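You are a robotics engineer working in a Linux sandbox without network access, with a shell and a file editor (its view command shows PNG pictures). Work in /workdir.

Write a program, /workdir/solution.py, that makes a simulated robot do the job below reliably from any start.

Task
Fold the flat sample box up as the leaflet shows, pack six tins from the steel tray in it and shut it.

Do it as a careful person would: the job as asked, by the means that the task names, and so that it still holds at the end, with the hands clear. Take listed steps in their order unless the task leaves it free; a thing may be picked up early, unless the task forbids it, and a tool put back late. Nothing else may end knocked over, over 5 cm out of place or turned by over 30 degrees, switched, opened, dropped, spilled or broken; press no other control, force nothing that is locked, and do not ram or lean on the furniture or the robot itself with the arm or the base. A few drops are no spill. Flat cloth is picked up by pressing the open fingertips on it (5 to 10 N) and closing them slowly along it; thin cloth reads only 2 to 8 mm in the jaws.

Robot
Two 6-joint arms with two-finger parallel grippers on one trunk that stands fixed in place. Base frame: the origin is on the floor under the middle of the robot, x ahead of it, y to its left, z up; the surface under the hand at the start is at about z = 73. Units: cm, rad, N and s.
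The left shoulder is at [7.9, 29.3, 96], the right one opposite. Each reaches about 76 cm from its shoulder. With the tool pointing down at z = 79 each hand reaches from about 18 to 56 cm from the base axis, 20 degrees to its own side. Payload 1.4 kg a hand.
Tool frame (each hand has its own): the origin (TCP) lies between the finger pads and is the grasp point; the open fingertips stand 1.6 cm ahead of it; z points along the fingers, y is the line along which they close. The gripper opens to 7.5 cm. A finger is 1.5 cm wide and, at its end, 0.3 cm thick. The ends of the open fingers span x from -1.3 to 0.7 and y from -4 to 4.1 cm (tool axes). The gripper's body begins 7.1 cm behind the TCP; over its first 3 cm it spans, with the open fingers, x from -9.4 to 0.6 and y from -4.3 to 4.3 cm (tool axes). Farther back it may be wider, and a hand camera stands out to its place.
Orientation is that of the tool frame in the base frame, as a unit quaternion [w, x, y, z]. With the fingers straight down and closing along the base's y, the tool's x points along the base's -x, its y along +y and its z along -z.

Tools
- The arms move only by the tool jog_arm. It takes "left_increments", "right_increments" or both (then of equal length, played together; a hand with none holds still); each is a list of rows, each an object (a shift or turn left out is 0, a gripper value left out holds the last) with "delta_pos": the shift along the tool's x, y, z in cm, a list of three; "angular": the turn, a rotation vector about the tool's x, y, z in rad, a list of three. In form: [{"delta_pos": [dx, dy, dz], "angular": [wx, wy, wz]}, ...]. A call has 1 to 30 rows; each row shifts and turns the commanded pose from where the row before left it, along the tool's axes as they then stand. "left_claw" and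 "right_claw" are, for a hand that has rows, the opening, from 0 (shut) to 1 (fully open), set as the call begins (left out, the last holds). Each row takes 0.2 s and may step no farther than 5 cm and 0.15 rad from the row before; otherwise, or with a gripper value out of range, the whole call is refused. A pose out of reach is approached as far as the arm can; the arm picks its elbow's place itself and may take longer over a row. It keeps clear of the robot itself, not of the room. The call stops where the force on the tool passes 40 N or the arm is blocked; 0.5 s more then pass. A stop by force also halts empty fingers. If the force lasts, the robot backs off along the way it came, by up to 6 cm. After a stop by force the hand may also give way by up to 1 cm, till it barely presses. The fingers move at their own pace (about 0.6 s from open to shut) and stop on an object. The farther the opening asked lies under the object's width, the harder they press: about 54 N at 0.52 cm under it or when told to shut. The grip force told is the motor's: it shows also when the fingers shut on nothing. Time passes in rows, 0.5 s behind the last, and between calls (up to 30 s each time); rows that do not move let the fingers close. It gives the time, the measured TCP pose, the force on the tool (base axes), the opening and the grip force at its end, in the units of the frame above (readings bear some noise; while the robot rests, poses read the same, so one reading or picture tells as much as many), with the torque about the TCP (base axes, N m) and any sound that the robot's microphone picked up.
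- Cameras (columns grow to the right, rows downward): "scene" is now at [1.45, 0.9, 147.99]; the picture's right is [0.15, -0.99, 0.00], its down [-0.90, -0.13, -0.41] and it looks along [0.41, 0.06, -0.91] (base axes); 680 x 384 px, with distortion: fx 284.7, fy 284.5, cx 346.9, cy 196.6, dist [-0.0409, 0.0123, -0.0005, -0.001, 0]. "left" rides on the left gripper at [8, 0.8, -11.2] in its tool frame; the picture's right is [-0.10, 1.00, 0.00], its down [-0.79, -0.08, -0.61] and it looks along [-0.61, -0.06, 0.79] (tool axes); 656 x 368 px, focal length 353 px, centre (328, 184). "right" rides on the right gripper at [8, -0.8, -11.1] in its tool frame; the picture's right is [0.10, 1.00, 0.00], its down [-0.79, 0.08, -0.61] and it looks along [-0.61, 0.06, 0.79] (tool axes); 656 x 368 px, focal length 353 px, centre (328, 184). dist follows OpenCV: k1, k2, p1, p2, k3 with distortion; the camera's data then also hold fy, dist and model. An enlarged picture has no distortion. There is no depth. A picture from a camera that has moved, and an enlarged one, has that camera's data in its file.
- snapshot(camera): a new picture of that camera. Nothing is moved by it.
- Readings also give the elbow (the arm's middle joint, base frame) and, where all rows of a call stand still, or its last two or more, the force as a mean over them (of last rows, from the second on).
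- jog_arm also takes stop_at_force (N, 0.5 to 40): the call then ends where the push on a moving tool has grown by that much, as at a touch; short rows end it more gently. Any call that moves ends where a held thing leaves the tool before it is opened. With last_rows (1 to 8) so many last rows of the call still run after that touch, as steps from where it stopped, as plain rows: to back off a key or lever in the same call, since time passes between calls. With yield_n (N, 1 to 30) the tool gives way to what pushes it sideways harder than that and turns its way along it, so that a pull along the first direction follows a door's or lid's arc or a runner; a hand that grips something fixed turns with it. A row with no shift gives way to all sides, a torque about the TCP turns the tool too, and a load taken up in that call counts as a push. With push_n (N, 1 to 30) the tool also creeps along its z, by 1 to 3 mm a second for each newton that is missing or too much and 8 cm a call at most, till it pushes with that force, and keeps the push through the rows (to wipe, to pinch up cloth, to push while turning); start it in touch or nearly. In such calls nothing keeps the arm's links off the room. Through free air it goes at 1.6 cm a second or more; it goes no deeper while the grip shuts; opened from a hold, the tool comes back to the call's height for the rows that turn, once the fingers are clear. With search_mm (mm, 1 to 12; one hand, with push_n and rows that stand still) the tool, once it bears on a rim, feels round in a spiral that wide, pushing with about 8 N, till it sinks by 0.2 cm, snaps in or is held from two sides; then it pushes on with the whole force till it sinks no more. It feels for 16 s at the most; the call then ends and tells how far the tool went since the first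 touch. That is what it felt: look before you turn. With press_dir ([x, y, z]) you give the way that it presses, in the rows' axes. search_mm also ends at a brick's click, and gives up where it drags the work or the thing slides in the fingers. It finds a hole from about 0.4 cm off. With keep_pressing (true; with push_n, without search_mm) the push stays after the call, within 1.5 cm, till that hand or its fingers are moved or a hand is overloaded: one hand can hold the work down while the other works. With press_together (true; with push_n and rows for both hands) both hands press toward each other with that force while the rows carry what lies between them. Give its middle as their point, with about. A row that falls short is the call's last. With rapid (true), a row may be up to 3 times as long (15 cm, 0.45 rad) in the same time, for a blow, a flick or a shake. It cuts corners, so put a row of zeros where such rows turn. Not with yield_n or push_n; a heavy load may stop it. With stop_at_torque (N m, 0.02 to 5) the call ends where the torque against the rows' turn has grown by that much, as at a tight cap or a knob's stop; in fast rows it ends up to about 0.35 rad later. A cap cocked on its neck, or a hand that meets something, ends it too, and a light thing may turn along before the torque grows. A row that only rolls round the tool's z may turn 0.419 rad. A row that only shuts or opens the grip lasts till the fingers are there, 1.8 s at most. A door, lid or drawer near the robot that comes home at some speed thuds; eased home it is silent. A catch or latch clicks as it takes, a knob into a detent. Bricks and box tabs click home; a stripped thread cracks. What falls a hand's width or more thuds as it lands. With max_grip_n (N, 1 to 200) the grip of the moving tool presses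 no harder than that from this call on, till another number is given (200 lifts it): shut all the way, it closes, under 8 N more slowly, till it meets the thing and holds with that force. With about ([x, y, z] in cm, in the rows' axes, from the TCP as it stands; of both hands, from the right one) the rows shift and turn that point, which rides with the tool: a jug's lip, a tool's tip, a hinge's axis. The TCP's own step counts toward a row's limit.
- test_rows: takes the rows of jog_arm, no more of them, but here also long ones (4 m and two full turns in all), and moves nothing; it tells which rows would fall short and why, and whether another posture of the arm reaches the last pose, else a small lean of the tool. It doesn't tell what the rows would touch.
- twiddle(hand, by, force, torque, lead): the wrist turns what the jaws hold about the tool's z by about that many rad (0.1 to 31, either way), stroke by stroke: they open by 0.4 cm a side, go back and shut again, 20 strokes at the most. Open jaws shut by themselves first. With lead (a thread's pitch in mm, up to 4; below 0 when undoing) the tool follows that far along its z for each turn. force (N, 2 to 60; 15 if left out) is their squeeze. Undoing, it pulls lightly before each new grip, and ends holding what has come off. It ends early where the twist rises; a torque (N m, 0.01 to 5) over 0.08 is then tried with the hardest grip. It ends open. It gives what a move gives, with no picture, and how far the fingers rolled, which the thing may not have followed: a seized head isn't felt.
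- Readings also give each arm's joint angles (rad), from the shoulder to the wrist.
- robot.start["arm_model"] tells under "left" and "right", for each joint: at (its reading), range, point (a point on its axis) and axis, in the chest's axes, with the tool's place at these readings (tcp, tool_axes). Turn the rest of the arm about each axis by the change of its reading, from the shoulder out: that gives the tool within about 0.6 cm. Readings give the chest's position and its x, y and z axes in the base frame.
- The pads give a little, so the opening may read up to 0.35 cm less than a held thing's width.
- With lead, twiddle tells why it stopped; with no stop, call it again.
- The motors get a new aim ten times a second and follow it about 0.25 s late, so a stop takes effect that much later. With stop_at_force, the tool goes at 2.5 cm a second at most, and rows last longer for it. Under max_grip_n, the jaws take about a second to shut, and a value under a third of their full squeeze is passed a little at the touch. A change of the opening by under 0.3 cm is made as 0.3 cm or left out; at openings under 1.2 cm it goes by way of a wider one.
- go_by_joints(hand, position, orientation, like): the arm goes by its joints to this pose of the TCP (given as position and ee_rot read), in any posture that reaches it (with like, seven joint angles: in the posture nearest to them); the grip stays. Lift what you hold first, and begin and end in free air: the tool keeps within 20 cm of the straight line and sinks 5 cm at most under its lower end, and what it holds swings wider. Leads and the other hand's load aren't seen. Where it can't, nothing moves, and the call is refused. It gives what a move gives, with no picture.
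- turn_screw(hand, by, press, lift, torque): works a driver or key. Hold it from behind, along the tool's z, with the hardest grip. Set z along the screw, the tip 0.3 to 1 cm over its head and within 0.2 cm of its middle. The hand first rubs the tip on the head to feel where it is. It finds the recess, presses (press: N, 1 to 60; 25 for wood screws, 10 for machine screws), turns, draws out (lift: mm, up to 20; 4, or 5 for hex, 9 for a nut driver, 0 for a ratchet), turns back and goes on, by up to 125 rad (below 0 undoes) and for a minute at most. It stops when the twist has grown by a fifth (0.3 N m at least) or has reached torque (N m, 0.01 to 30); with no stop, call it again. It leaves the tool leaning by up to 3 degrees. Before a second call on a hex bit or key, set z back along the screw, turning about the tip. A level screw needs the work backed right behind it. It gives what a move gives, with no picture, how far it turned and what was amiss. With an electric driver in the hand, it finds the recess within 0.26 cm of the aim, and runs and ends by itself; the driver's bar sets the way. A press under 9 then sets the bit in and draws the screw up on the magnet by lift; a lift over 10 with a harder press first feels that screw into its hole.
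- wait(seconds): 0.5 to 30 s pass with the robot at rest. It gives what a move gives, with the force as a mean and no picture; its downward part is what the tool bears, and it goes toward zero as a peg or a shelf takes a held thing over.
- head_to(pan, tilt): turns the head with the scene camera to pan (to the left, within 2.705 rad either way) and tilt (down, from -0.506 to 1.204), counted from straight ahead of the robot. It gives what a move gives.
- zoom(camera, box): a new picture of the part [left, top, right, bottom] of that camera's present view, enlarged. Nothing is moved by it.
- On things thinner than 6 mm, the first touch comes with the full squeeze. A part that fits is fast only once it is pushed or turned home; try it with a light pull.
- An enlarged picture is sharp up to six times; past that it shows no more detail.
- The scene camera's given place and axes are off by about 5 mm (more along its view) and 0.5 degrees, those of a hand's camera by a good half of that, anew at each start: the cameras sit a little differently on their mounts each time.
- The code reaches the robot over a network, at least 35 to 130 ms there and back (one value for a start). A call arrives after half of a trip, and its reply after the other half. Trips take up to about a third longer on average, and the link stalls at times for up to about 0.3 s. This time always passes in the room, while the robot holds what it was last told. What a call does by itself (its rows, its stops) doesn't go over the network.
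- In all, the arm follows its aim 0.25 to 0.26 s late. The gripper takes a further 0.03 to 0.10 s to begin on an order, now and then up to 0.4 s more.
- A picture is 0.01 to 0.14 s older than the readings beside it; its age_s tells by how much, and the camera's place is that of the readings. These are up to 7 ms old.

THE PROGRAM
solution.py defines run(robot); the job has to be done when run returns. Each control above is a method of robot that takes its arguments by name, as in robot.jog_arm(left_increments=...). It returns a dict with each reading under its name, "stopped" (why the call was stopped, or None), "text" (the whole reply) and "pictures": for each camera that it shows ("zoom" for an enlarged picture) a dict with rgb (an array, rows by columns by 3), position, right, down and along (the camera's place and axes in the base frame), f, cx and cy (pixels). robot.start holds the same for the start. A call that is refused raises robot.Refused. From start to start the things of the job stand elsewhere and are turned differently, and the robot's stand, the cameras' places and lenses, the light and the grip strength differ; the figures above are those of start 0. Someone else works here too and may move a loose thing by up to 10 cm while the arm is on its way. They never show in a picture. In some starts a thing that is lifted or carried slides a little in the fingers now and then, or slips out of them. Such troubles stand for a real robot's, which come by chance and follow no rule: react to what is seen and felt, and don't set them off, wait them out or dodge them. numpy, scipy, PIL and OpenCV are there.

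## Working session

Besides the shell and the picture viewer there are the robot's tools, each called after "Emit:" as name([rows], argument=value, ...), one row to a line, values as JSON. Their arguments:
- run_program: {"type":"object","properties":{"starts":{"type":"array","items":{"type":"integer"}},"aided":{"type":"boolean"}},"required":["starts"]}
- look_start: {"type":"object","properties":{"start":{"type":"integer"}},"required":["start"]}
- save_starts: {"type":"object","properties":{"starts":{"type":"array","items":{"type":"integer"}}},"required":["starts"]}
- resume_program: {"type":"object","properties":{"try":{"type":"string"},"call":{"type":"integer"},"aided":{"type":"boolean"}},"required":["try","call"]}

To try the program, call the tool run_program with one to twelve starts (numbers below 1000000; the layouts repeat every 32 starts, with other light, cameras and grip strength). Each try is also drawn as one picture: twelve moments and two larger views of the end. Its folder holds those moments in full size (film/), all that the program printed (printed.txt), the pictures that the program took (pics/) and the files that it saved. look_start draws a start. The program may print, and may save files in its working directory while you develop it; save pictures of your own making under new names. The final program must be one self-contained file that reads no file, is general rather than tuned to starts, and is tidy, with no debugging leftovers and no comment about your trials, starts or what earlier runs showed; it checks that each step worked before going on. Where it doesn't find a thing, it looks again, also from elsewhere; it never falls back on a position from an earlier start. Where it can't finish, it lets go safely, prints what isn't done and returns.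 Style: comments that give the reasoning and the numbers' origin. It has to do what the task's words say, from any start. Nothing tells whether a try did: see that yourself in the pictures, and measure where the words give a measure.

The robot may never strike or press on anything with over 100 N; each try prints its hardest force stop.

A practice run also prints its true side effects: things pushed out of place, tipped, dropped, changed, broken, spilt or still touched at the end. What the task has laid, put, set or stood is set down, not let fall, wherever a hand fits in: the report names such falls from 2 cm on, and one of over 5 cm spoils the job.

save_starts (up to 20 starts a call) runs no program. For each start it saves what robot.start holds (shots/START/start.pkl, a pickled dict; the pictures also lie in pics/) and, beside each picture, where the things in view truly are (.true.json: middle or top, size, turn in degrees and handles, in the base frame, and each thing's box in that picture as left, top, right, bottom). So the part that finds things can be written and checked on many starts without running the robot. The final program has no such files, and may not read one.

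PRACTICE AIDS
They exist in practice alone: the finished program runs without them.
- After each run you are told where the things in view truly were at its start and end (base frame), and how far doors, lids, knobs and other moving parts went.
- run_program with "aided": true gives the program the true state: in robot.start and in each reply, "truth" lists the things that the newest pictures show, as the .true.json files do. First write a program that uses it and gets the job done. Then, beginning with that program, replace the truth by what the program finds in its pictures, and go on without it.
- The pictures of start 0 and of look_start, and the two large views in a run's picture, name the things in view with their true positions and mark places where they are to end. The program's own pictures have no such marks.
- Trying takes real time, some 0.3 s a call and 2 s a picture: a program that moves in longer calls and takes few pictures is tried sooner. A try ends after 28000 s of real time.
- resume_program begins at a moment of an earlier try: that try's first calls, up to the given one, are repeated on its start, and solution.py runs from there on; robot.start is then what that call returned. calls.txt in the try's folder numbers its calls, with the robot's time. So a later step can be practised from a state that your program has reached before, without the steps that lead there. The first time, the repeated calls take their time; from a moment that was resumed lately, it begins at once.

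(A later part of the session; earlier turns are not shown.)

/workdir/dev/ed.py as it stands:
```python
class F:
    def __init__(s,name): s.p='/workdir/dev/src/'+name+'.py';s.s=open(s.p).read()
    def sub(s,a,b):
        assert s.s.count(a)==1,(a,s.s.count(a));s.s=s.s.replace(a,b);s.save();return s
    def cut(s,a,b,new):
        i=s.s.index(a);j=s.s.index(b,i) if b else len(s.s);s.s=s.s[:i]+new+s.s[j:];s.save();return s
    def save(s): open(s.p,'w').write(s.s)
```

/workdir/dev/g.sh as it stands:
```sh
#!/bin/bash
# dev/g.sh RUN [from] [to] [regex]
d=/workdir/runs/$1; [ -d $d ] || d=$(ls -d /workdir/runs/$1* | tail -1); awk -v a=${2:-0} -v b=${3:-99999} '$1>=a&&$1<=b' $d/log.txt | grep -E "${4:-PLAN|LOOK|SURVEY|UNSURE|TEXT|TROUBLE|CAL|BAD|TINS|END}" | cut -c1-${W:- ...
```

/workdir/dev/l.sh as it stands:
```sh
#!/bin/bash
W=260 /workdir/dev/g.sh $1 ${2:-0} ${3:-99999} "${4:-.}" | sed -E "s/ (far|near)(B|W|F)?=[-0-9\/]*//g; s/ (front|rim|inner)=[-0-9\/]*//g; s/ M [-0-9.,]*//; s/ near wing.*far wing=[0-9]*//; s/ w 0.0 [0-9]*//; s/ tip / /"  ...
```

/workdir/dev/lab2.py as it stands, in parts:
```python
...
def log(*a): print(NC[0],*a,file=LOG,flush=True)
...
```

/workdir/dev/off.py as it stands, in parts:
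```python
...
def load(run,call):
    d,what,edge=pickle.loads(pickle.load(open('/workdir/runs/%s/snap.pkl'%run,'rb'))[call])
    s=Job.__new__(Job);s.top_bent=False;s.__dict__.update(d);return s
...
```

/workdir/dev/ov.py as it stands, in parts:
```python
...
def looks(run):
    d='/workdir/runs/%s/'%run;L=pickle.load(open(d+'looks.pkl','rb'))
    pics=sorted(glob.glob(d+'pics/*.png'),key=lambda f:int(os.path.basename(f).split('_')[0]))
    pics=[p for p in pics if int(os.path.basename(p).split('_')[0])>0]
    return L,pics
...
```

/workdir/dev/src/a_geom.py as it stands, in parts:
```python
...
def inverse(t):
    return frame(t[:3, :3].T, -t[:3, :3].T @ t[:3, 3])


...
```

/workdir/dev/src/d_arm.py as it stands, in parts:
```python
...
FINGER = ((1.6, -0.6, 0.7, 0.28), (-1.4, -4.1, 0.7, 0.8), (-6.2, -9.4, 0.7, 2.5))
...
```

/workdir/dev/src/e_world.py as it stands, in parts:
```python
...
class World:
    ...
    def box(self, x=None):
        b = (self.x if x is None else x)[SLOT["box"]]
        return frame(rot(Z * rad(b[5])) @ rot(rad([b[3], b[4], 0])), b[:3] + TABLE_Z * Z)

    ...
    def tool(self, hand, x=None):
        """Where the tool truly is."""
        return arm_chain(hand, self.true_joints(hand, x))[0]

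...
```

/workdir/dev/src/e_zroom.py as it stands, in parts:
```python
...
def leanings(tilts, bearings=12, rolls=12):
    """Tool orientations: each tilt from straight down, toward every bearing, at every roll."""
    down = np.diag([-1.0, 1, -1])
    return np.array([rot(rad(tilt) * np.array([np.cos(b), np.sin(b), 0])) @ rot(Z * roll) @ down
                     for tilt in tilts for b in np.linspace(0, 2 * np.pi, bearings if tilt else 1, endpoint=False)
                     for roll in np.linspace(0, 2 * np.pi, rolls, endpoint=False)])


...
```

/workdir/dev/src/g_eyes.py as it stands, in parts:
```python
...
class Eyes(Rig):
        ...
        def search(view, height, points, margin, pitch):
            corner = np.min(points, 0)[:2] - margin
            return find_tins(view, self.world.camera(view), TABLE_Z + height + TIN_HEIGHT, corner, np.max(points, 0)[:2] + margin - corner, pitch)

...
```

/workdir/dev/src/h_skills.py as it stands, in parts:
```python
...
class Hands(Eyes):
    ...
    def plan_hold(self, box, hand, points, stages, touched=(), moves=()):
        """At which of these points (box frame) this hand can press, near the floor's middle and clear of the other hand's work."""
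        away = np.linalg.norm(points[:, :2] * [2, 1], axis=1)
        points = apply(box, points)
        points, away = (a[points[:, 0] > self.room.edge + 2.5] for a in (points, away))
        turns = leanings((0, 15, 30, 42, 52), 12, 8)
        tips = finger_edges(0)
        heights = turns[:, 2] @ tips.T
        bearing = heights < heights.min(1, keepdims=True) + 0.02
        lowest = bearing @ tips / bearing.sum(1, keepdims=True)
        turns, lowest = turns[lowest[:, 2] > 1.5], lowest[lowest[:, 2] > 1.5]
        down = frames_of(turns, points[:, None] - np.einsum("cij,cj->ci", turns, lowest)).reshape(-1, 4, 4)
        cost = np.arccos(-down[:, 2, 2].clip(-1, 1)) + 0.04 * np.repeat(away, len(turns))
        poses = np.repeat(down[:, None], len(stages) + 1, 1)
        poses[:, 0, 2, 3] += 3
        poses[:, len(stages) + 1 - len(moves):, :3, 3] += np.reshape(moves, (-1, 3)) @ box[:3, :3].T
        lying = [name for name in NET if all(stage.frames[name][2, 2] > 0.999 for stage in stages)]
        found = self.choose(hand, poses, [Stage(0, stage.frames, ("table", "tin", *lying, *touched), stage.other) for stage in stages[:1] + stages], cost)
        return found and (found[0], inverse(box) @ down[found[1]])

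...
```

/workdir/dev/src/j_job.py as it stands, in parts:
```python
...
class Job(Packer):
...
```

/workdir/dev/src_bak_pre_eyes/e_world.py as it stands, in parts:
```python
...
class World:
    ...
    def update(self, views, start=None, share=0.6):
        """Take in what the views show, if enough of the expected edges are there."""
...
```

View /tmp/a.png

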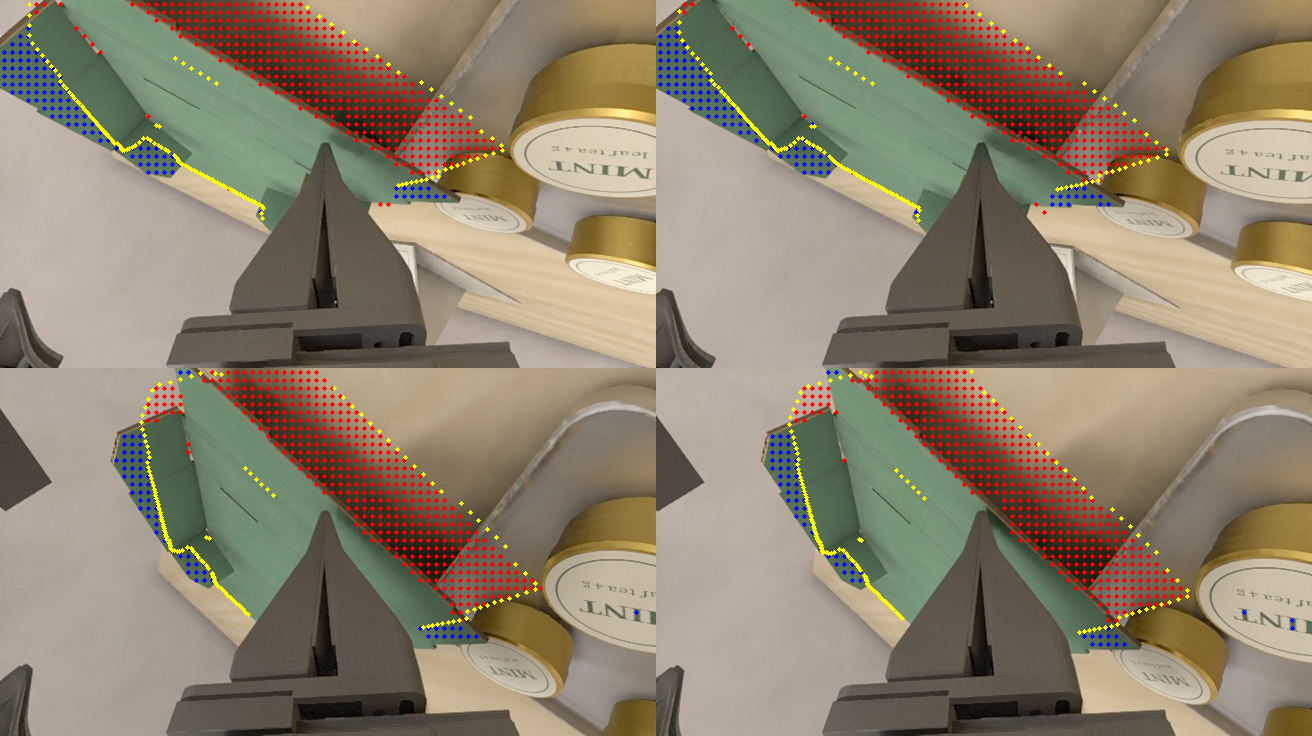

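```bash
cd /workdir; W=200 dev/g.sh 069_start58 236 306 . | sed -E "s/ M [-0-9.,]*//; s/ tip / /"
```

```text
236 r 8.6,0.2,7.1 z 0.07,-0.00,-1.00 e -0.0,0.1,0.1 F 2,1,-4 w 7.47 0
237 LOOK r 69/71 w1/305 s69 box 38.3,-23.3,8.0 38.3,-23.5,8.0 far=83/84 farF=-8/-5 farB=-8/-5 near=78/78
237 STEP folding the far back ear in t=305 real=552
237 PLAN right m0.6 z -0.1,0.0,-1.0 | at -3,15,2 z 0.0,-0.0,-1.0
238 r -9.4,-21.7,24.4 z 0.00,-0.00,-1.00 e -0.0,-0.1,0.0 F 1,-2,-2 w 7.47 0
239 l -10.4,14.7,10.0 z -0.24,-0.18,-0.95 e 0.1,0.1,-0.1 F -3,7,-1 w 7.51 0
241 l -1.0,14.1,9.9 z 0.35,-0.46,-0.81 e -0.2,0.0,-0.3 F 1,-2,-1 w 7.51 0
243 l -3.0,13.9,11.3 z 0.31,-0.04,-0.95 e -0.1,0.0,-0.0 F -2,9,-1 w 7.51 0
244 CAL l 124/130 w1/489 s115 box 38.6,-23.7,7.6 38.3,-23.5,8.0 far=83/84 farF=-9/-5 farB=-6 near=79/78
245 l -2.3,15.1,3.5 z 0.01,0.00,-1.00 e 0.2,-0.0,0.1 F -4,8,1 w 0.0 38
246 check l 33/38 w1/306 s28 box 38.6,-23.9,7.5 38.3,-23.5,8.0 far=83/84 farF=-9/-5 farB=-6 near=79/78
247 l -2.2,15.3,0.9 z 0.01,0.01,-1.00 e 0.3,0.1,0.1 F -5,8,3 w 0.0 39
248 l -2.2,15.2,0.5 z 0.01,0.01,-1.00 e 0.3,0.1,0.4 F 1,-5,8 w 0.0 38
249 l -2.3,15.3,0.3 z 0.01,0.01,-1.00 e 0.9,0.0,1.3 F -2,3,19 w 0.0 39
250 r 11.1,-11.6,6.8 z -0.12,0.00,-0.99 e 0.1,0.3,0.4 F -7,1,0 w 2.63 0
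251 check r 41/48 w0/347 s35 box 38.4,-23.7,7.9 38.3,-23.5,8.0 far=83/84 farF=-9/-5 farB=-6/-5 near=79
252 r 10.7,-11.5,2.7 z -0.12,0.01,-0.99 e 0.2,0.3,0.4 F -0,-1,1 w 2.63 0
253 r 10.5,-11.5,2.6 z -0.12,0.00,-0.99 e -0.0,0.3,0.2 F -6,0,-0 w 0.22 30
254 r 8.3,-3.2,2.8 z -0.13,-0.02,-0.99 e -0.4,-0.2,0.2 F 6,-2,3 w 0.3 33
255 r 8.4,-3.2,2.7 z -0.13,-0.02,-0.99 e -0.8,-0.3,0.4 F 3,-1,6 w 0.37 33
256 r 5.4,-7.8,2.9 z -0.07,-0.01,-1.00 e 0.0,0.2,0.2 F -2,-0,-1 w 0.22 26
257 r 5.5,-7.8,2.9 z -0.07,-0.00,-1.00 e 0.2,0.2,0.2 F -5,1,1 w 2.04 0
258 r 5.6,-7.9,6.8 z -0.07,-0.00,-1.00 e -0.0,0.1,-0.0 F -1,1,-2 w 2.04 0
259 LOOK r 91/100 w0/391 s82 r73 box 38.1,-24.0,8.2 38.3,-23.5,8.0 far=83/84 farF=-6/-5 farB=83/83 near=79
259 STEP folding the near back ear in t=349 real=625
259 PLAN right m-0.0 z 0.2,0.2,-1.0 | at -0,15,2 z -0.2,-0.2,-1.0
260 r -9.3,-20.3,24.4 z -0.00,0.00,-1.00 e -0.0,0.5,0.0 F 2,-2,-0 w 2.04 0
261 l -1.7,15.3,3.2 z 0.01,0.01,-1.00 e 0.2,0.1,-0.4 F 2,-5,-2 w 0.0 38
262 l -0.5,14.8,3.2 z -0.16,-0.19,-0.97 e -0.0,0.1,-0.4 F 4,-7,-2 w 0.0 39
263 check l 67/68 w0/356 s65 box 38.3,-24.2,7.6 38.3,-23.5,8.0 far=83/84 farF=-6/-5 farB=83/83 near=80/78
264 l -0.5,14.7,0.8 z -0.16,-0.20,-0.97 e -0.0,0.1,-0.2 F -1,0,1 w 0.0 38
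265 l -0.5,14.8,0.5 z -0.16,-0.20,-0.97 e -0.0,0.1,0.2 F 1,-1,9 w 0.0 38
266 l -0.4,15.1,0.3 z -0.14,-0.19,-0.97 e 0.4,-1.2,0.9 F 1,-3,17 w 0.0 39
267 r -10.9,-9.5,6.4 z 0.19,0.21,-0.96 e 0.0,0.2,-0.1 F -2,2,1 w 2.63 0
268 check r 48/57 w0/306 s40 box 38.4,-23.7,7.4 38.4,-23.5,8.0 far=84 farF=-6/-5 farB=83 near=80/78
269 r -9.9,-9.3,2.5 z 0.20,0.21,-0.96 e 0.3,0.4,0.1 F -1,0,2 w 2.63 0
270 r -9.9,-9.3,2.4 z 0.19,0.21,-0.96 e 0.2,0.4,-0.1 F -3,1,1 w 0.22 30
271 r -9.1,-5.0,2.7 z 0.15,-0.22,-0.96 e 0.4,0.0,0.2 F 3,-3,1 w 0.3 33
272 r -8.7,-5.1,2.6 z 0.16,-0.21,-0.96 e 1.1,-0.0,0.3 F 1,-3,3 w 0.33 32
273 r -7.3,-7.5,2.7 z -0.13,0.03,-0.99 e 0.3,0.1,0.1 F -4,0,1 w 0.22 27
274 r -7.3,-7.4,2.6 z -0.13,0.02,-0.99 e 0.3,0.3,0.1 F 1,-1,-1 w 2.04 0
275 r -7.7,-7.4,6.6 z -0.13,0.03,-0.99 e 0.1,0.2,-0.1 F 1,0,-3 w 2.04 0
277 l -0.5,14.4,3.3 z -0.15,-0.19,-0.97 e 0.1,0.2,-0.5 F 0,-1,-2 w 0.0 38
278 l 0.0,62.1,24.5 z 0.01,-0.00,-1.00 e 0.4,-0.1,0.0 F -0,-1,-2 w 0.0 39
279 r -9.1,-21.0,24.1 z 0.01,-0.00,-1.00 e 0.1,0.4,-0.3 F 1,-1,-2 w 2.04 0
280 UNSURE 113/119 w2/534 s106 r103 box 38.4,-23.7,7.4 38.8,-23.2,10.0 far=84 farF=-6 farB=83/83 near=80/79 nearB=-1/80
281 SURVEY  277/294 w2/932 s266 r254 box 38.9,-23.2,10.0 38.8,-23.2,10.0 far=84 farF=-6 farB=83/83 near=79/79 nearB=80/80
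282 TINS 6 edge 29.8 tray 57,8,28 stand ['66,-65,92,-16'] loose 6 packed []
282 STEP folding the far front ear in t=387 real=687
282 PLAN right m0.3 z -0.1,-0.0,-1.0 | at -1,17,2 z 0.3,-0.7,-0.6
283 l -0.5,15.9,3.7 z 0.27,-0.74,-0.62 e -0.1,0.1,-0.1 F 0,-2,-0 w 0.0 39
284 check l 109/117 w0/273 s101 box 39.4,-23.6,9.3 38.8,-23.2,10.0 far=84/84 farF=-6/-5 farB=83 near=79/79 nearB=80
285 l -0.6,16.1,0.9 z 0.27,-0.74,-0.62 e -0.1,0.2,-0.3 F -1,2,3 w 0.0 39
286 l -0.4,15.8,0.7 z 0.28,-0.74,-0.61 e 0.1,-0.1,0.1 F -2,1,5 w 0.0 38
287 l -0.2,15.7,0.6 z 0.28,-0.75,-0.60 e 0.2,-0.2,0.3 F -1,-0,5 w 0.0 38
288 l -0.1,15.4,0.7 z 0.28,-0.76,-0.59 e 0.4,-0.5,0.5 F -2,2,6 w 0.0 38
289 l -0.1,15.4,0.6 z 0.28,-0.76,-0.59 e 0.4,-0.5,0.7 F -2,3,7 w 0.0 39
290 l -0.3,16.4,-0.3 z 0.28,-0.73,-0.62 e 3.5,-5.3,5.0 F -1,-0,18 w 0.0 39
291 r 10.8,12.2,6.7 z -0.11,0.00,-0.99 e -0.0,0.3,0.2 F -9,-2,-0 w 2.63 0
292 check r 43/47 w3/334 s37 box 38.7,-23.0,10.0 38.8,-23.3,10.0 far=84/84 farF=-6/-5 farB=83/83 near=79/79 nearB=80
293 r 10.7,12.0,2.6 z -0.10,-0.00,-0.99 e 0.3,0.2,0.3 F 0,0,2 w 2.63 0
294 r 10.7,12.0,2.6 z -0.10,0.00,-1.00 e 0.3,0.2,0.3 F -1,-1,2 w 0.22 31
295 r 7.3,3.6,3.1 z -0.12,-0.02,-0.99 e 0.1,-0.1,0.3 F -1,-1,3 w 0.22 30
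296 r 7.4,3.6,2.9 z -0.11,-0.01,-0.99 e 0.2,-0.3,0.6 F 4,-0,5 w 0.22 31
297 r 5.6,9.0,2.9 z -0.08,-0.00,-1.00 e 0.1,0.1,0.2 F 5,1,4 w 0.22 30
298 r 5.9,9.1,2.9 z -0.07,-0.00,-1.00 e 0.3,0.2,0.2 F -3,-1,2 w 2.04 0
299 r 6.2,9.0,6.7 z -0.07,-0.00,-1.00 e 0.3,0.0,-0.1 F -0,1,-1 w 2.04 0
301 l 0.5,15.3,2.8 z 0.26,-0.74,-0.62 e 0.2,0.1,-0.3 F 1,-3,-4 w 0.0 38
302 l 2.0,61.7,24.1 z 0.00,-0.00,-1.00 e 0.0,0.1,-0.3 F -1,0,-2 w 0.0 38
303 r -10.4,-21.4,24.3 z 0.01,0.00,-1.00 e 0.2,0.1,-0.1 F 5,-3,2 w 2.04 0
304 UNSURE 64/66 w1/309 s61 r64 box 38.7,-23.0,10.0 43.7,-16.8,11.0 back=-0/2 lid=0/2 far=84 farF=-6 farB=83/83 near=79/79 nearB=80/80
305 SURVEY  199/289 w5/911 s132 r121 box 44.4,-16.8,9.1 43.7,-16.8,11.0 back=-0/2 lid=0/2 far=82 farF=67 farB=81/83 near=77/79 nearB=-2/80
306 TINS 6 edge 29.8 tray 57,8,28 stand ['66,-59,98,-16'] loose 6 packed []
306 STEP folding the near front ear in t=432 real=758
306 PLAN right m0.4 z 0.2,0.0,-1.0 | at 3,16,2 z -0.1,-0.7,-0.7
```

```bash
cd /workdir; python3 - <<'EOF'
import glob,re,collections,numpy as np
rows=[]
for f in sorted(glob.glob('/workdir/runs/06[6-9]_*/log.txt')):
    L=open(f).read().split('\n')
    for i,l in enumerate(L):
        m=re.search(r'PLAN (left|right) m.*\| at (-?\d+),(-?\d+),(\d+) z ([-\d.,]+)',l)
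        if not m or int(m[4])>2: continue
        h='l' if m[1]=='right' else 'r';o=m[1][0];seq=[];chk=False
        for j in range(i+1,min(i+25,len(L))):
            if ' check '+h in L[j]: chk=True
            t=re.match(r'\d+ %s tip ([-\d.,]+) z ([-\d.,]+) e ([-\d.,]+) F ([-\d.,]+)'%h,L[j])
            if t and chk: seq.append([np.array(x.split(','),float) for x in t.groups()])
            if chk and re.match(r'\d+ %s tip'%o,L[j]) or 'TROUBLE' in L[j]: break
        if len(seq)<3 or seq[-1][3][2]<12: continue
        tilt=np.degrees(np.arccos(min(1,-seq[0][1][2])))
        touch=[s for s in seq if s[3][2]<12][-1]
        # box move afterwards
        b=[re.search(r'box [-\d.,]+ ([-\d.,]+)',x) for x in L[i:i+60]];b=[np.array(x[1].split(','),float) for x in b if x]
        rows.append((round(tilt),f[14:25],l.split()[0],round(min(s[0][2] for s in seq)-touch[0][2],1),seq[-1][3][2],max(s[3][2] for s in seq),np.linalg.norm(seq[-1][2]).round(1),seq[0][1]))
for lo,hi in ((0,8),(8,22),(22,36),(36,46)):
    r=[x for x in rows if lo<=x[0]<hi];print(lo,hi,len(r),np.percentile([x[3] for x in r],[0,5,50,95]),np.percentile([x[6] for x in r],[0,50,100]))
for r in sorted(rows,key=lambda r:r[:3]):
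    if r[0]>=36: print(*r)
EOF
```

```text
0 8 86 [-0.4 -0.3 -0.2 -0.1] [1.1 1.8 2.4]
8 22 55 [-0.4 -0.3 -0.2 -0.1] [1.3 1.9 3.6]
22 36 41 [-0.6 -0.6 -0.4 -0.2] [2.  3.2 5.8]
36 46 29 [-0.8  -0.8  -0.6  -0.34] [3.  6.2 7.5]
41 066_start11 228 -0.6 18.0 24.0 6.7 [ 0.23 -0.62 -0.75]
41 066_start15 218 -0.6 18.0 18.0 6.4 [-0.1  -0.66 -0.75]
41 066_start28 229 -0.6 18.0 18.0 5.0 [ 0.01 -0.67 -0.75]
41 066_start8/ 297 -0.4 20.0 20.0 4.5 [-0.1  -0.66 -0.75]
41 068_start16 341 -0.4 19.0 19.0 4.3 [-0.06 -0.66 -0.75]
41 068_start17 276 -0.6 21.0 21.0 5.9 [-0.13 -0.65 -0.75]
41 068_start18 237 -0.6 15.0 24.0 5.8 [ 0.3  -0.59 -0.75]
41 068_start22 375 -0.6 17.0 17.0 6.2 [-0.07 -0.66 -0.75]
41 068_start24 248 -0.7 23.0 23.0 7.5 [ 0.27 -0.61 -0.75]
41 068_start31 256 -0.7 18.0 18.0 6.2 [ 0.48 -0.45 -0.75]
41 069_start39 218 -0.7 21.0 21.0 6.9 [ 0.28 -0.6  -0.75]
41 069_start53 275 -0.4 19.0 19.0 4.4 [-0.08 -0.65 -0.75]
42 066_start16 253 -0.6 22.0 22.0 7.0 [ 0.4  -0.54 -0.74]
42 066_start16 273 -0.4 17.0 17.0 4.2 [ 0.09 -0.67 -0.74]
42 066_start3/ 281 -0.7 20.0 20.0 6.9 [ 0.27 -0.61 -0.74]
42 066_start7/ 255 -0.7 21.0 21.0 6.4 [ 0.49 -0.46 -0.74]
42 066_start8/ 278 -0.8 18.0 24.0 6.9 [ 0.25 -0.62 -0.74]
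42 068_start11 300 -0.6 19.0 19.0 6.3 [-0.15 -0.65 -0.74]
42 068_start16 312 -0.5 17.0 17.0 5.4 [ 0.09 -0.66 -0.74]
42 068_start21 243 -0.8 21.0 21.0 7.0 [ 0.26 -0.61 -0.74]
42 068_start25 262 -0.8 22.0 22.0 7.0 [ 0.26 -0.62 -0.74]
42 068_start26 268 -0.5 17.0 17.0 6.9 [ 0.27 -0.61 -0.74]
42 068_start26 497 -0.2 22.0 22.0 3.0 [ 0.07  0.66 -0.74]
42 068_start26 679 -0.3 22.0 22.0 3.2 [ 0.07  0.67 -0.74]
42 069_start48 259 -0.5 21.0 21.0 5.6 [-0.07 -0.67 -0.74]
42 069_start56 284 -0.6 16.0 16.0 7.2 [ 0.26 -0.62 -0.74]
42 069_start58 338 -0.4 18.0 18.0 5.1 [ 0.23 -0.63 -0.74]
42 069_start60 267 -0.5 18.0 18.0 4.8 [ 0.03 -0.68 -0.74]
42 069_start61 257 -0.7 23.0 23.0 7.1 [ 0.26 -0.61 -0.74]
52 069_start35 287 -1.0 17.0 25.0 8.2 [ 0.34 -0.71 -0.62]
52 069_start36 224 -0.8 16.0 23.0 7.8 [ 0.35 -0.7  -0.62]
52 069_start48 282 -0.4 21.0 21.0 5.4 [-0.08 -0.78 -0.62]
52 069_start52 220 -0.8 20.0 20.0 7.8 [ 0.32 -0.72 -0.62]
52 069_start58 282 -0.9 18.0 18.0 8.1 [ 0.27 -0.74 -0.62]
52 069_start59 278 -1.1 16.0 24.0 8.3 [ 0.3  -0.73 -0.62]
52 069_start59 345 -1.0 19.0 24.0 8.8 [ 0.32 -0.72 -0.61]
52 069_start63 215 -0.9 17.0 23.0 7.8 [ 0.36 -0.7  -0.62]
```

```bash
cd /workdir; python3 - <<'EOF'
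import glob,re,collections,numpy as np
for f in sorted(glob.glob('/workdir/runs/06[6-9]_*/log.txt')):
    L=open(f).read().split('\n');prev=None;plan='';step='';mv=False;pp=''
    for i,l in enumerate(L):
        if 'STEP' in l: step=l.split('t=')[0]
        if 'PLAN' in l:
            pp,plan=plan,l
            if 'drag' in l or 'slide' in l: mv=True
        m=re.search(r'box [-\d.,]+ (-?[\d.]+,-?[\d.]+,-?[\d.]+)',l)
        if m:
            b=np.array(m[1].split(','),float)
            if prev is not None and not mv and np.linalg.norm((b-prev)[:2])>3: print(f[14:25],l.split()[0],(b-prev).round(1),step[4:34],'|',plan[4:70])
            prev=b
            if 'SURVEY' in l: mv=False
EOF
```

```text
066_start3/ 205 [-3.8 -1.   2. ] STEP raising the far side  | PLAN far right along 0 flip -1 skew 0 back 4.4 top 138
066_start5/ 207 [-3.2 -0.7  3. ] STEP raising the far side  | PLAN far right along 0 flip -1 skew 0 back 5.2 top 138
066_start7/ 272 [ 3.5 -0.5 16. ] STEP folding the far front ear | PLAN right m0.3 z -0.1,-0.0,-1.0 | at -0,16,2 z 0.5,-0.5,-0.7
066_start8/ 1001 [-0.6  3.2  0. ] STEP shutting the lid  | PLAN right m-0.8 z 0.5,0.7,-0.5 | at 0,8,7 z 0.2,-0.6,-0.7 | left 
069_start35 212 [-3.3 -0.8  3. ] STEP raising the far side  | PLAN far right along 0 flip 1 skew 0 back 4.6 top 138
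069_start35 310 [3.5 5.1 0. ] STEP folding the far front ear | PLAN right m-0.0 z -0.1,-0.0,-1.0 | at -3,16,2 z 0.3,-0.7,-0.6
069_start36 246 [4.9 5.6 3. ] STEP folding the far front ear | PLAN right m0.2 z -0.1,0.0,-1.0 | at -1,17,2 z 0.4,-0.7,-0.6
069_start48 1092 [ 0.7 -3.3  4. ]  STEP shutting the lid  |  PLAN right m0.7 z 0.3,0.7,-0.7 | at 0,8,7 z -0.0,-0.7,-0.7 | left
069_start52 240 [ 9.4  8.9 17. ] STEP folding the far front ear | PLAN right m-0.5 z -0.1,0.0,-1.0 | at -3,16,2 z 0.3,-0.7,-0.6
069_start58 304 [4.9 6.5 1. ] STEP folding the far front ear | PLAN right m0.3 z -0.1,-0.0,-1.0 | at -1,17,2 z 0.3,-0.7,-0.6
069_start58 1163 [-0.1  3.5  1. ]  STEP shutting the lid  |  PLAN right m0.7 z 0.3,0.7,-0.7 | at 0,8,7 z -0.1,-0.7,-0.7 | left
069_start59 300 [ 5.2  9.3 13. ] STEP folding the far front ear | PLAN right m0.1 z -0.1,0.0,-1.0 | at -3,16,2 z 0.3,-0.7,-0.6
069_start59 369 [-1.   4.4  1. ] STEP folding the far front ear | PLAN right m0.1 z -0.1,-0.0,-1.0 | at -3,16,2 z 0.3,-0.7,-0.6
069_start63 237 [ 3.5  4.8 -2. ] STEP folding the far front ear | PLAN right m-0.1 z -0.2,0.0,-1.0 | at -3,16,2 z 0.4,-0.7,-0.6
```

```bash
cd /workdir; cat > dev/t.py <<'EOF'
exec(open('/workdir/dev/off.py').read())
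for run,c in (('069_start59',278),('069_start58',282),('069_start35',287),('069_start36',224),('069_start63',215),('069_start52',220),('069_start48',282),('066_start7',255),('069_start39',218),('069_start56',284),('069_start61',257),('069_start60',267),('068_start31',256),('068_start24',248),('066_start3',281),('068_start11',300)):
    L=pickle.load(open('/workdir/runs/%s/looks.pkl'%run,'rb'))
    l=[l for l in L if l[0]>c and l[1]=='left'][0];s=Job.__new__(Job);s.__dict__.update(pickle.loads(l[3]))
    T=inverse(s.world.box())@s.world.tool('left')
    print(run,c,'x',T[:3,0],'y',T[:3,1],'z',T[:3,2])
print(FINGER)
EOF
python3 dev/t.py; W=170 dev/g.sh 066_start7 255 274 . | sed -E "s/ M [-0-9.,]*//; s/ tip / /"
```

```text
069_start59 278 x [ 0.83  0.52 -0.21] y [ 0.48 -0.45  0.76] z [ 0.3  -0.73 -0.62]
069_start58 282 x [ 0.85  0.48 -0.2 ] y [ 0.45 -0.47  0.76] z [ 0.27 -0.74 -0.62]
069_start35 287 x [ 0.8   0.57 -0.21] y [ 0.5  -0.42  0.76] z [ 0.34 -0.71 -0.62]
069_start36 224 x [ 0.79  0.58 -0.2 ] y [ 0.5  -0.42  0.76] z [ 0.36 -0.7  -0.62]
069_start63 215 x [ 0.79  0.58 -0.2 ] y [ 0.5  -0.41  0.76] z [ 0.36 -0.7  -0.62]
069_start52 220 x [ 0.81  0.55 -0.21] y [ 0.49 -0.43  0.76] z [ 0.33 -0.72 -0.62]
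069_start48 282 x [-0.99  0.1  -0.01] y [ 0.07  0.61 -0.79] z [-0.08 -0.78 -0.62]
066_start7 255 x [0.8  0.58 0.16] y [ 0.35 -0.68  0.65] z [ 0.48 -0.46 -0.74]
069_start39 218 x [ 0.79  0.59 -0.18] y [ 0.54 -0.54  0.64] z [ 0.28 -0.6  -0.75]
069_start56 284 x [-0.81 -0.56  0.18] y [-0.53  0.55 -0.65] z [ 0.26 -0.62 -0.74]
069_start61 257 x [ 0.81  0.56 -0.18] y [ 0.53 -0.55  0.64] z [ 0.27 -0.61 -0.74]
069_start60 267 x [-1.   -0.03 -0.01] y [-0.02  0.74 -0.67] z [ 0.03 -0.67 -0.74]
068_start31 256 x [0.8  0.58 0.16] y [ 0.36 -0.68  0.64] z [ 0.48 -0.45 -0.75]
068_start24 248 x [ 0.79  0.58 -0.18] y [ 0.54 -0.54  0.65] z [ 0.28 -0.61 -0.74]
066_start3 281 x [ 0.79  0.58 -0.18] y [ 0.55 -0.54  0.64] z [ 0.28 -0.61 -0.75]
068_start11 300 x [ 0.8   0.38 -0.47] y [ 0.59 -0.65  0.47] z [-0.13 -0.66 -0.74]
((1.6, -0.6, 0.7, 0.28), (-1.4, -4.1, 0.7, 0.8), (-6.2, -9.4, 0.7, 2.5))
255 TINS 6 edge 35.0 tray 53,16,27 stand ['73,-45,96,5'] loose 6 packed []
255 PLAN right m0.3 z -0.1,-0.0,-1.0 | at -0,16,2 z 0.5,-0.5,-0.7
256 l 0.3,15.3,3.5 z 0.48,-0.46,-0.74 e -0.2,-0.0,-0.1 F -0,3,2 w 0.0 30
257 check l 120/125 w8/398 s111 box 42.3,-23.9,13.0 41.9,-23.8,13.0 far=81/82 farF=-9/-8 farB=79 near=81/81 nearF=-3/-3 nearB=81/81
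258 l 0.4,15.5,1.1 z 0.49,-0.46,-0.74 e -0.2,0.1,-0.0 F -1,5,3 w 0.0 31
259 l 0.6,15.3,0.7 z 0.49,-0.46,-0.73 e 0.0,-0.0,0.3 F -1,2,5 w 0.0 31
260 l 0.8,15.1,0.7 z 0.51,-0.47,-0.72 e 0.2,-0.2,0.6 F -1,5,5 w 0.0 30
261 l 1.0,15.0,0.6 z 0.52,-0.47,-0.71 e 0.4,-0.4,0.9 F -3,3,8 w 0.0 30
262 l 0.4,15.3,-0.1 z 0.48,-0.47,-0.74 e 3.0,-3.5,4.5 F -1,2,21 w 0.0 30
263 r 11.1,11.7,6.3 z -0.15,-0.00,-0.99 e -0.2,-0.1,-0.0 F 4,0,-0 w 2.64 0
264 check r 46/48 w7/308 s40 box 42.8,-24.1,12.5 42.3,-24.2,12.0 far=81/82 farF=-9/-8 farB=79/79 near=80/81 nearF=-3/-3 nearB=81
265 r 10.7,11.6,2.3 z -0.14,-0.00,-0.99 e -0.1,-0.1,-0.0 F 4,1,1 w 2.64 0
266 r 10.6,11.6,2.0 z -0.15,-0.00,-0.99 e -0.1,-0.1,-0.2 F -1,-0,0 w 0.23 32
267 r 8.5,4.0,2.3 z -0.14,0.04,-0.99 e -0.3,0.9,-0.2 F -4,5,3 w 0.4 32
268 r 9.0,3.9,2.4 z -0.14,0.04,-0.99 e -0.2,1.7,-0.4 F 1,7,2 w 0.45 34
269 r 6.2,8.6,2.5 z -0.03,0.03,-1.00 e 0.8,0.6,-0.2 F 7,7,4 w 0.29 32
270 r 5.3,7.9,2.5 z -0.07,0.01,-1.00 e -0.0,-0.1,-0.1 F -5,-1,0 w 1.99 0
271 r 5.6,7.9,6.6 z -0.08,0.01,-1.00 e -0.1,-0.1,-0.3 F -1,-0,-2 w 1.99 0
272 LOOK r 69/72 w4/361 s53 r41 box 45.9,-24.7,27.8 45.8,-24.7,28.0 front=0/-2 far=83/84 farF=75/73 farB=79/79 near=80/81 nearF=-3/-3 nearB=81
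272 STEP folding the near front ear in t=420 real=765
272 PLAN right m0.3 z 0.2,0.0,-1.0 | at 5,16,2 z -0.2,-0.4,-0.9
273 r -22.3,-12.5,24.3 z -0.00,-0.01,-1.00 e -0.1,-0.0,-0.2 F 4,-5,2 w 1.99 0
274 l 1.5,17.0,3.1 z 0.35,-0.57,-0.74 e -0.1,-0.0,-0.1 F 1,-4,-3 w 0.0 30
```

```bash
cd /workdir; cat > dev/t.py <<'EOF'
exec(open('/workdir/dev/ed.py').read())
h=F('h_skills')
h.sub("        turns = leanings((0, 15, 30, 42, 52), 12, 8)\n","        turns = leanings((0, 15, 30, 42), 12, 8)  # leaning farther, the lower fingertip digs in and takes the card along\n")
EOF
python3 dev/t.py; nproc; cat dev/fake.py | head -80
```

```text
2
import sys,os,pickle,glob,time,json
os.makedirs('/tmp/fk%s'%sys.argv[1],exist_ok=True);os.chdir('/tmp/fk%s'%sys.argv[1])
os.environ['OMP_NUM_THREADS']=os.environ['OPENBLAS_NUM_THREADS']='1'
exec(''.join(open(f).read() for f in sorted(glob.glob('/workdir/dev/src/*.py')))+open('/workdir/dev/lab2.py').read())
exec(open('/workdir/dev/why.py').read())
EDGE={**dict.fromkeys((0,11,16,21,24),20),**dict.fromkeys((1,2,5,8,9,10,15,17,22,30),25),**dict.fromkeys((6,12,13,14,18,19,23,25,26,28),30),**dict.fromkeys((3,4,7,20,27,29,31),35)}
def layout(n):
    T=[t for f in glob.glob('/workdir/shots/%d/pics/*.true.json'%n) for d in [json.load(open(f))] for t in (d if isinstance(d,list) else d['things'])]
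    b=[t for t in T if t['name']=='flat sample box'][0];tins=[np.array(c) for c in {tuple(t['centre']) for t in T if t['name']=='tin'}]
    tray,c=find_tray(tins);assert c==len(tins)>=3,(n,c,len(tins))
    return frame(rot(Z*rad(b['yaw']+180)),[*b['centre'][:2],73]),tray
class Fake:
    class Refused(Exception): pass
    def __init__(s,n):
        s.start=pickle.load(open('/workdir/shots/%d/start.pkl'%n,'rb'));s.r={k:v for k,v in s.start.items() if k!='pictures'};s.r['text']='';s.T={h:read_pose(s.r,h) for h in HANDS}
    def jog_arm(s,**k):
        r=s.r=dict(s.r,text='')
        for h in HANDS:
            for row in k.get(h+'_increments',[]):
                s.T[h]=s.T[h]@frame(rot(row['angular']),row['delta_pos']);r['t']+=0.2
                if arm_angles(h,s.T[h])[1]<-0.03: r['text']='out of reach';log('REACH',h,ff(arm_angles(h,s.T[h])[0],2))
            r[h+'_position']=s.T[h][:3,3].tolist();r[h+'_ee_rot']=np.roll(Rotation.from_matrix(s.T[h][:3,:3]).as_quat(),1).tolist()
            r[h+'_joint angles']=np.insert(arm_angles(h,s.T[h])[0],2,0).tolist();r[h+'_wrist_force']=[0,0,0]
            if h+'_claw' in k: r[h+'_grip_width']=round(max(7.5*k[h+'_claw'],4.5 if h in JOB.carrying or k.get('max_grip_n')==45 else 0.27 if k.get('max_grip_n') in (25,30,200) else 0),2)
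        return r
def make(n):
    global JOB
    RNG=np.random.default_rng(n+int(os.environ.get('SEED',0))*100)
    B,tray=layout(n);s=JOB=Job(Fake(n));s.world.put_box(B,0.1);s.room.put_edge(EDGE[n]+RNG.uniform(-0.5,1));s.room.put_tray(tray);s.room.loose=list(apply(tray,TRAY_SLOTS))
    x=max(EDGE[n]+35,place_cuts(panel_frames({},B),slice(None))[0][:,0].max()+1.5);s.room.standing=[Slab([(x,B[1,3]-28),(x+20,B[1,3]-38),(x+20,B[1,3]+17),(x,B[1,3]+14)],73,100)]
    for h in HANDS:
        s.room.offsets[h]=rad(RNG.normal([0,-1,1,-3,0,2*SIGN[h]],[1.2,1,1,2.2,1.5,2]));s.room.astray[h]=RNG.normal(0,[1,1.2,0.7])
    def look(h=None):
        sh_=dict(s.shapes[0])
        if 'rim' in sh_ and len(sh_)==2: r=10.5 if s.angle('rim','inner')<5 else 16.5;sh_={'rim':.78*r,'inner':.22*r}
        for k in SIDES:
            if sh_.get(k,0)>78 and s.clicks<2 and 'front' not in sh_: sh_[k]=80
        if sh_.get('flap',0)>46 and len(sh_)==1: sh_={'flap':48}
        s.world=s.world.supposing(sh_);s.shapes=[{}]
    def survey():
        for h in HANDS: s.park(h)
        look();s.first_sight=True
    def bear(h,pose,at,force,split=None):
        s.play({h:[s.command(h,pose,-force*Z,at)]},4);s.last[h+'_wrist_force']=[0,0,13];return pose
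    s.look=look;s.survey=survey;s.check=lambda h:None;s.snap=lambda h:None;s.bear_down=bear;s.note_packed=lambda v:0;s.tins_near=lambda v,m,r,*k:[m];
    def rat(*a): s.clicks+=2*(n%2)
    sq=s.squeeze
    def sq2(p): sq(p);s.clicks=2
    s.ratchet=rat;s.squeeze=sq2
    s.calibrated=set(HANDS);f=s.force;s.force=lambda h:np.array([0,0,13. if h in s.held else 0])
    return s
class Stuck(BaseException): pass
import signal
def alarm(*a): raise Stuck('slow')
signal.signal(signal.SIGALRM,alarm)
@wrap(Hands,'arrange')
def _(old,s,planner):
    signal.alarm(int(os.environ.get('SLOW',45)))
    try: return old(s,planner)
    except Trouble as e:
        if "can't reach" in str(e): raise Stuck('unreachable')
        raise
    finally: signal.alarm(0)
if __name__=='__main__':
  for n in map(int,sys.argv[2:]):
    LOG=open('log%d.txt'%n,'w');NC[0]=0;s=make(n);t=time.time();res='OK';B=s.world.box()
    sys.stdout=LOG
    try:
        for st in s.steps(): s.pursue(*st)
        for h in HANDS: s.park(h)
    except (Unfinished,Stuck) as e: res='FAIL %s %s'%(e,st[0]);os.makedirs('/workdir/runs/fk%d'%n,exist_ok=True);pickle.dump({0:pickle.dumps((state(s),0,0))},open('/workdir/runs/fk%d/snap.pkl'%n,'wb'))
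    sys.stdout=sys.__stdout__;LOG.flush();L=open('log%d.txt'%n).read().split('\n')
    print(n,'e',EDGE[n],ff([*B[:2,3],deg(yaw_of(B))],0),res,NC[0],'calls %ds'%(time.time()-t),[l.split()[2][0]+l.split()[3][0]+l.split()[-1] for l in L if 'PLAN drag' in l or 'PLAN slide' in l],sorted({l for l in L if l.startswith('While')}),flush=True)
```

```bash
cd /workdir; sed -i 's/s.check=lambda h:None/s.check=lambda h,*a:None/; s/s.play({h:\[s.command(h,pose,-force\*Z,at)\]},4);s.last/s.play({h:[s.command(h,pose,-force*Z,at)]},4);s.play({h:[s.command(h,pose)]},40);s.last/' dev/fake.py; (SLOW=150 timeout 560 python3 dev/fake.py a 4 27 3 & SLOW=150 timeout 560 python3 dev/fake.py b 7 31 20 ; wait) 2>&1 | cut -c1-400
```

```text
7 e 35 49,-17,31 OK 572 calls 130s ['dr45.5,-21.0,31.0', 'sr44.0,-21.0,-8.0', 'sr44.0,-21.0,6.0', 'sr42.5,-30.0,-8.0', 'sr44.0,-22.5,13.0', 'sr44.0,-21.0,6.0', 'sr44.0,-21.0,-1.0', 'sr44.0,-21.0,6.0', 'sr44.0,-21.0,-1.0'] []
31 e 35 49,-10,-27 OK 552 calls 19s ['dr45.5,-21.0,-27.0', 'sr44.0,-21.0,6.0', 'sr44.0,-22.5,13.0', 'sr44.0,-21.0,6.0'] []
20 e 35 54,-14,-29 OK 572 calls 17s ['dr42.5,-21.0,-29.0', 'sr42.5,-21.0,6.0', 'sr42.5,-21.0,13.0', 'sr42.5,-21.0,6.0'] []
4 e 35 51,-14,8 OK 581 calls 173s ['dr45.5,-18.0,8.0', 'sr44.0,-21.0,-1.0', 'sr44.0,-21.0,6.0', 'sr45.5,-33.0,6.0', 'sr44.0,-21.0,6.0', 'sr45.5,-21.0,-1.0', 'sr44.0,-21.0,6.0', 'sr45.5,-15.0,13.0'] []
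27 e 35 51,-24,-28 OK 566 calls 20s ['dr45.5,-21.0,-28.0', 'sr44.0,-21.0,6.0', 'sr44.0,-24.0,6.0', 'sr44.0,-21.0,13.0', 'sr44.0,-21.0,-1.0', 'sr44.0,-21.0,6.0'] []
3 e 35 49,-10,2 OK 575 calls 20s ['dr44.0,-21.0,2.0', 'sr42.5,-21.0,2.0', 'sr42.5,-21.0,6.0', 'sr42.5,-21.0,13.0', 'sr42.5,-21.0,6.0', 'sr42.5,-21.0,13.0', 'sr42.5,-21.0,6.0'] []
```

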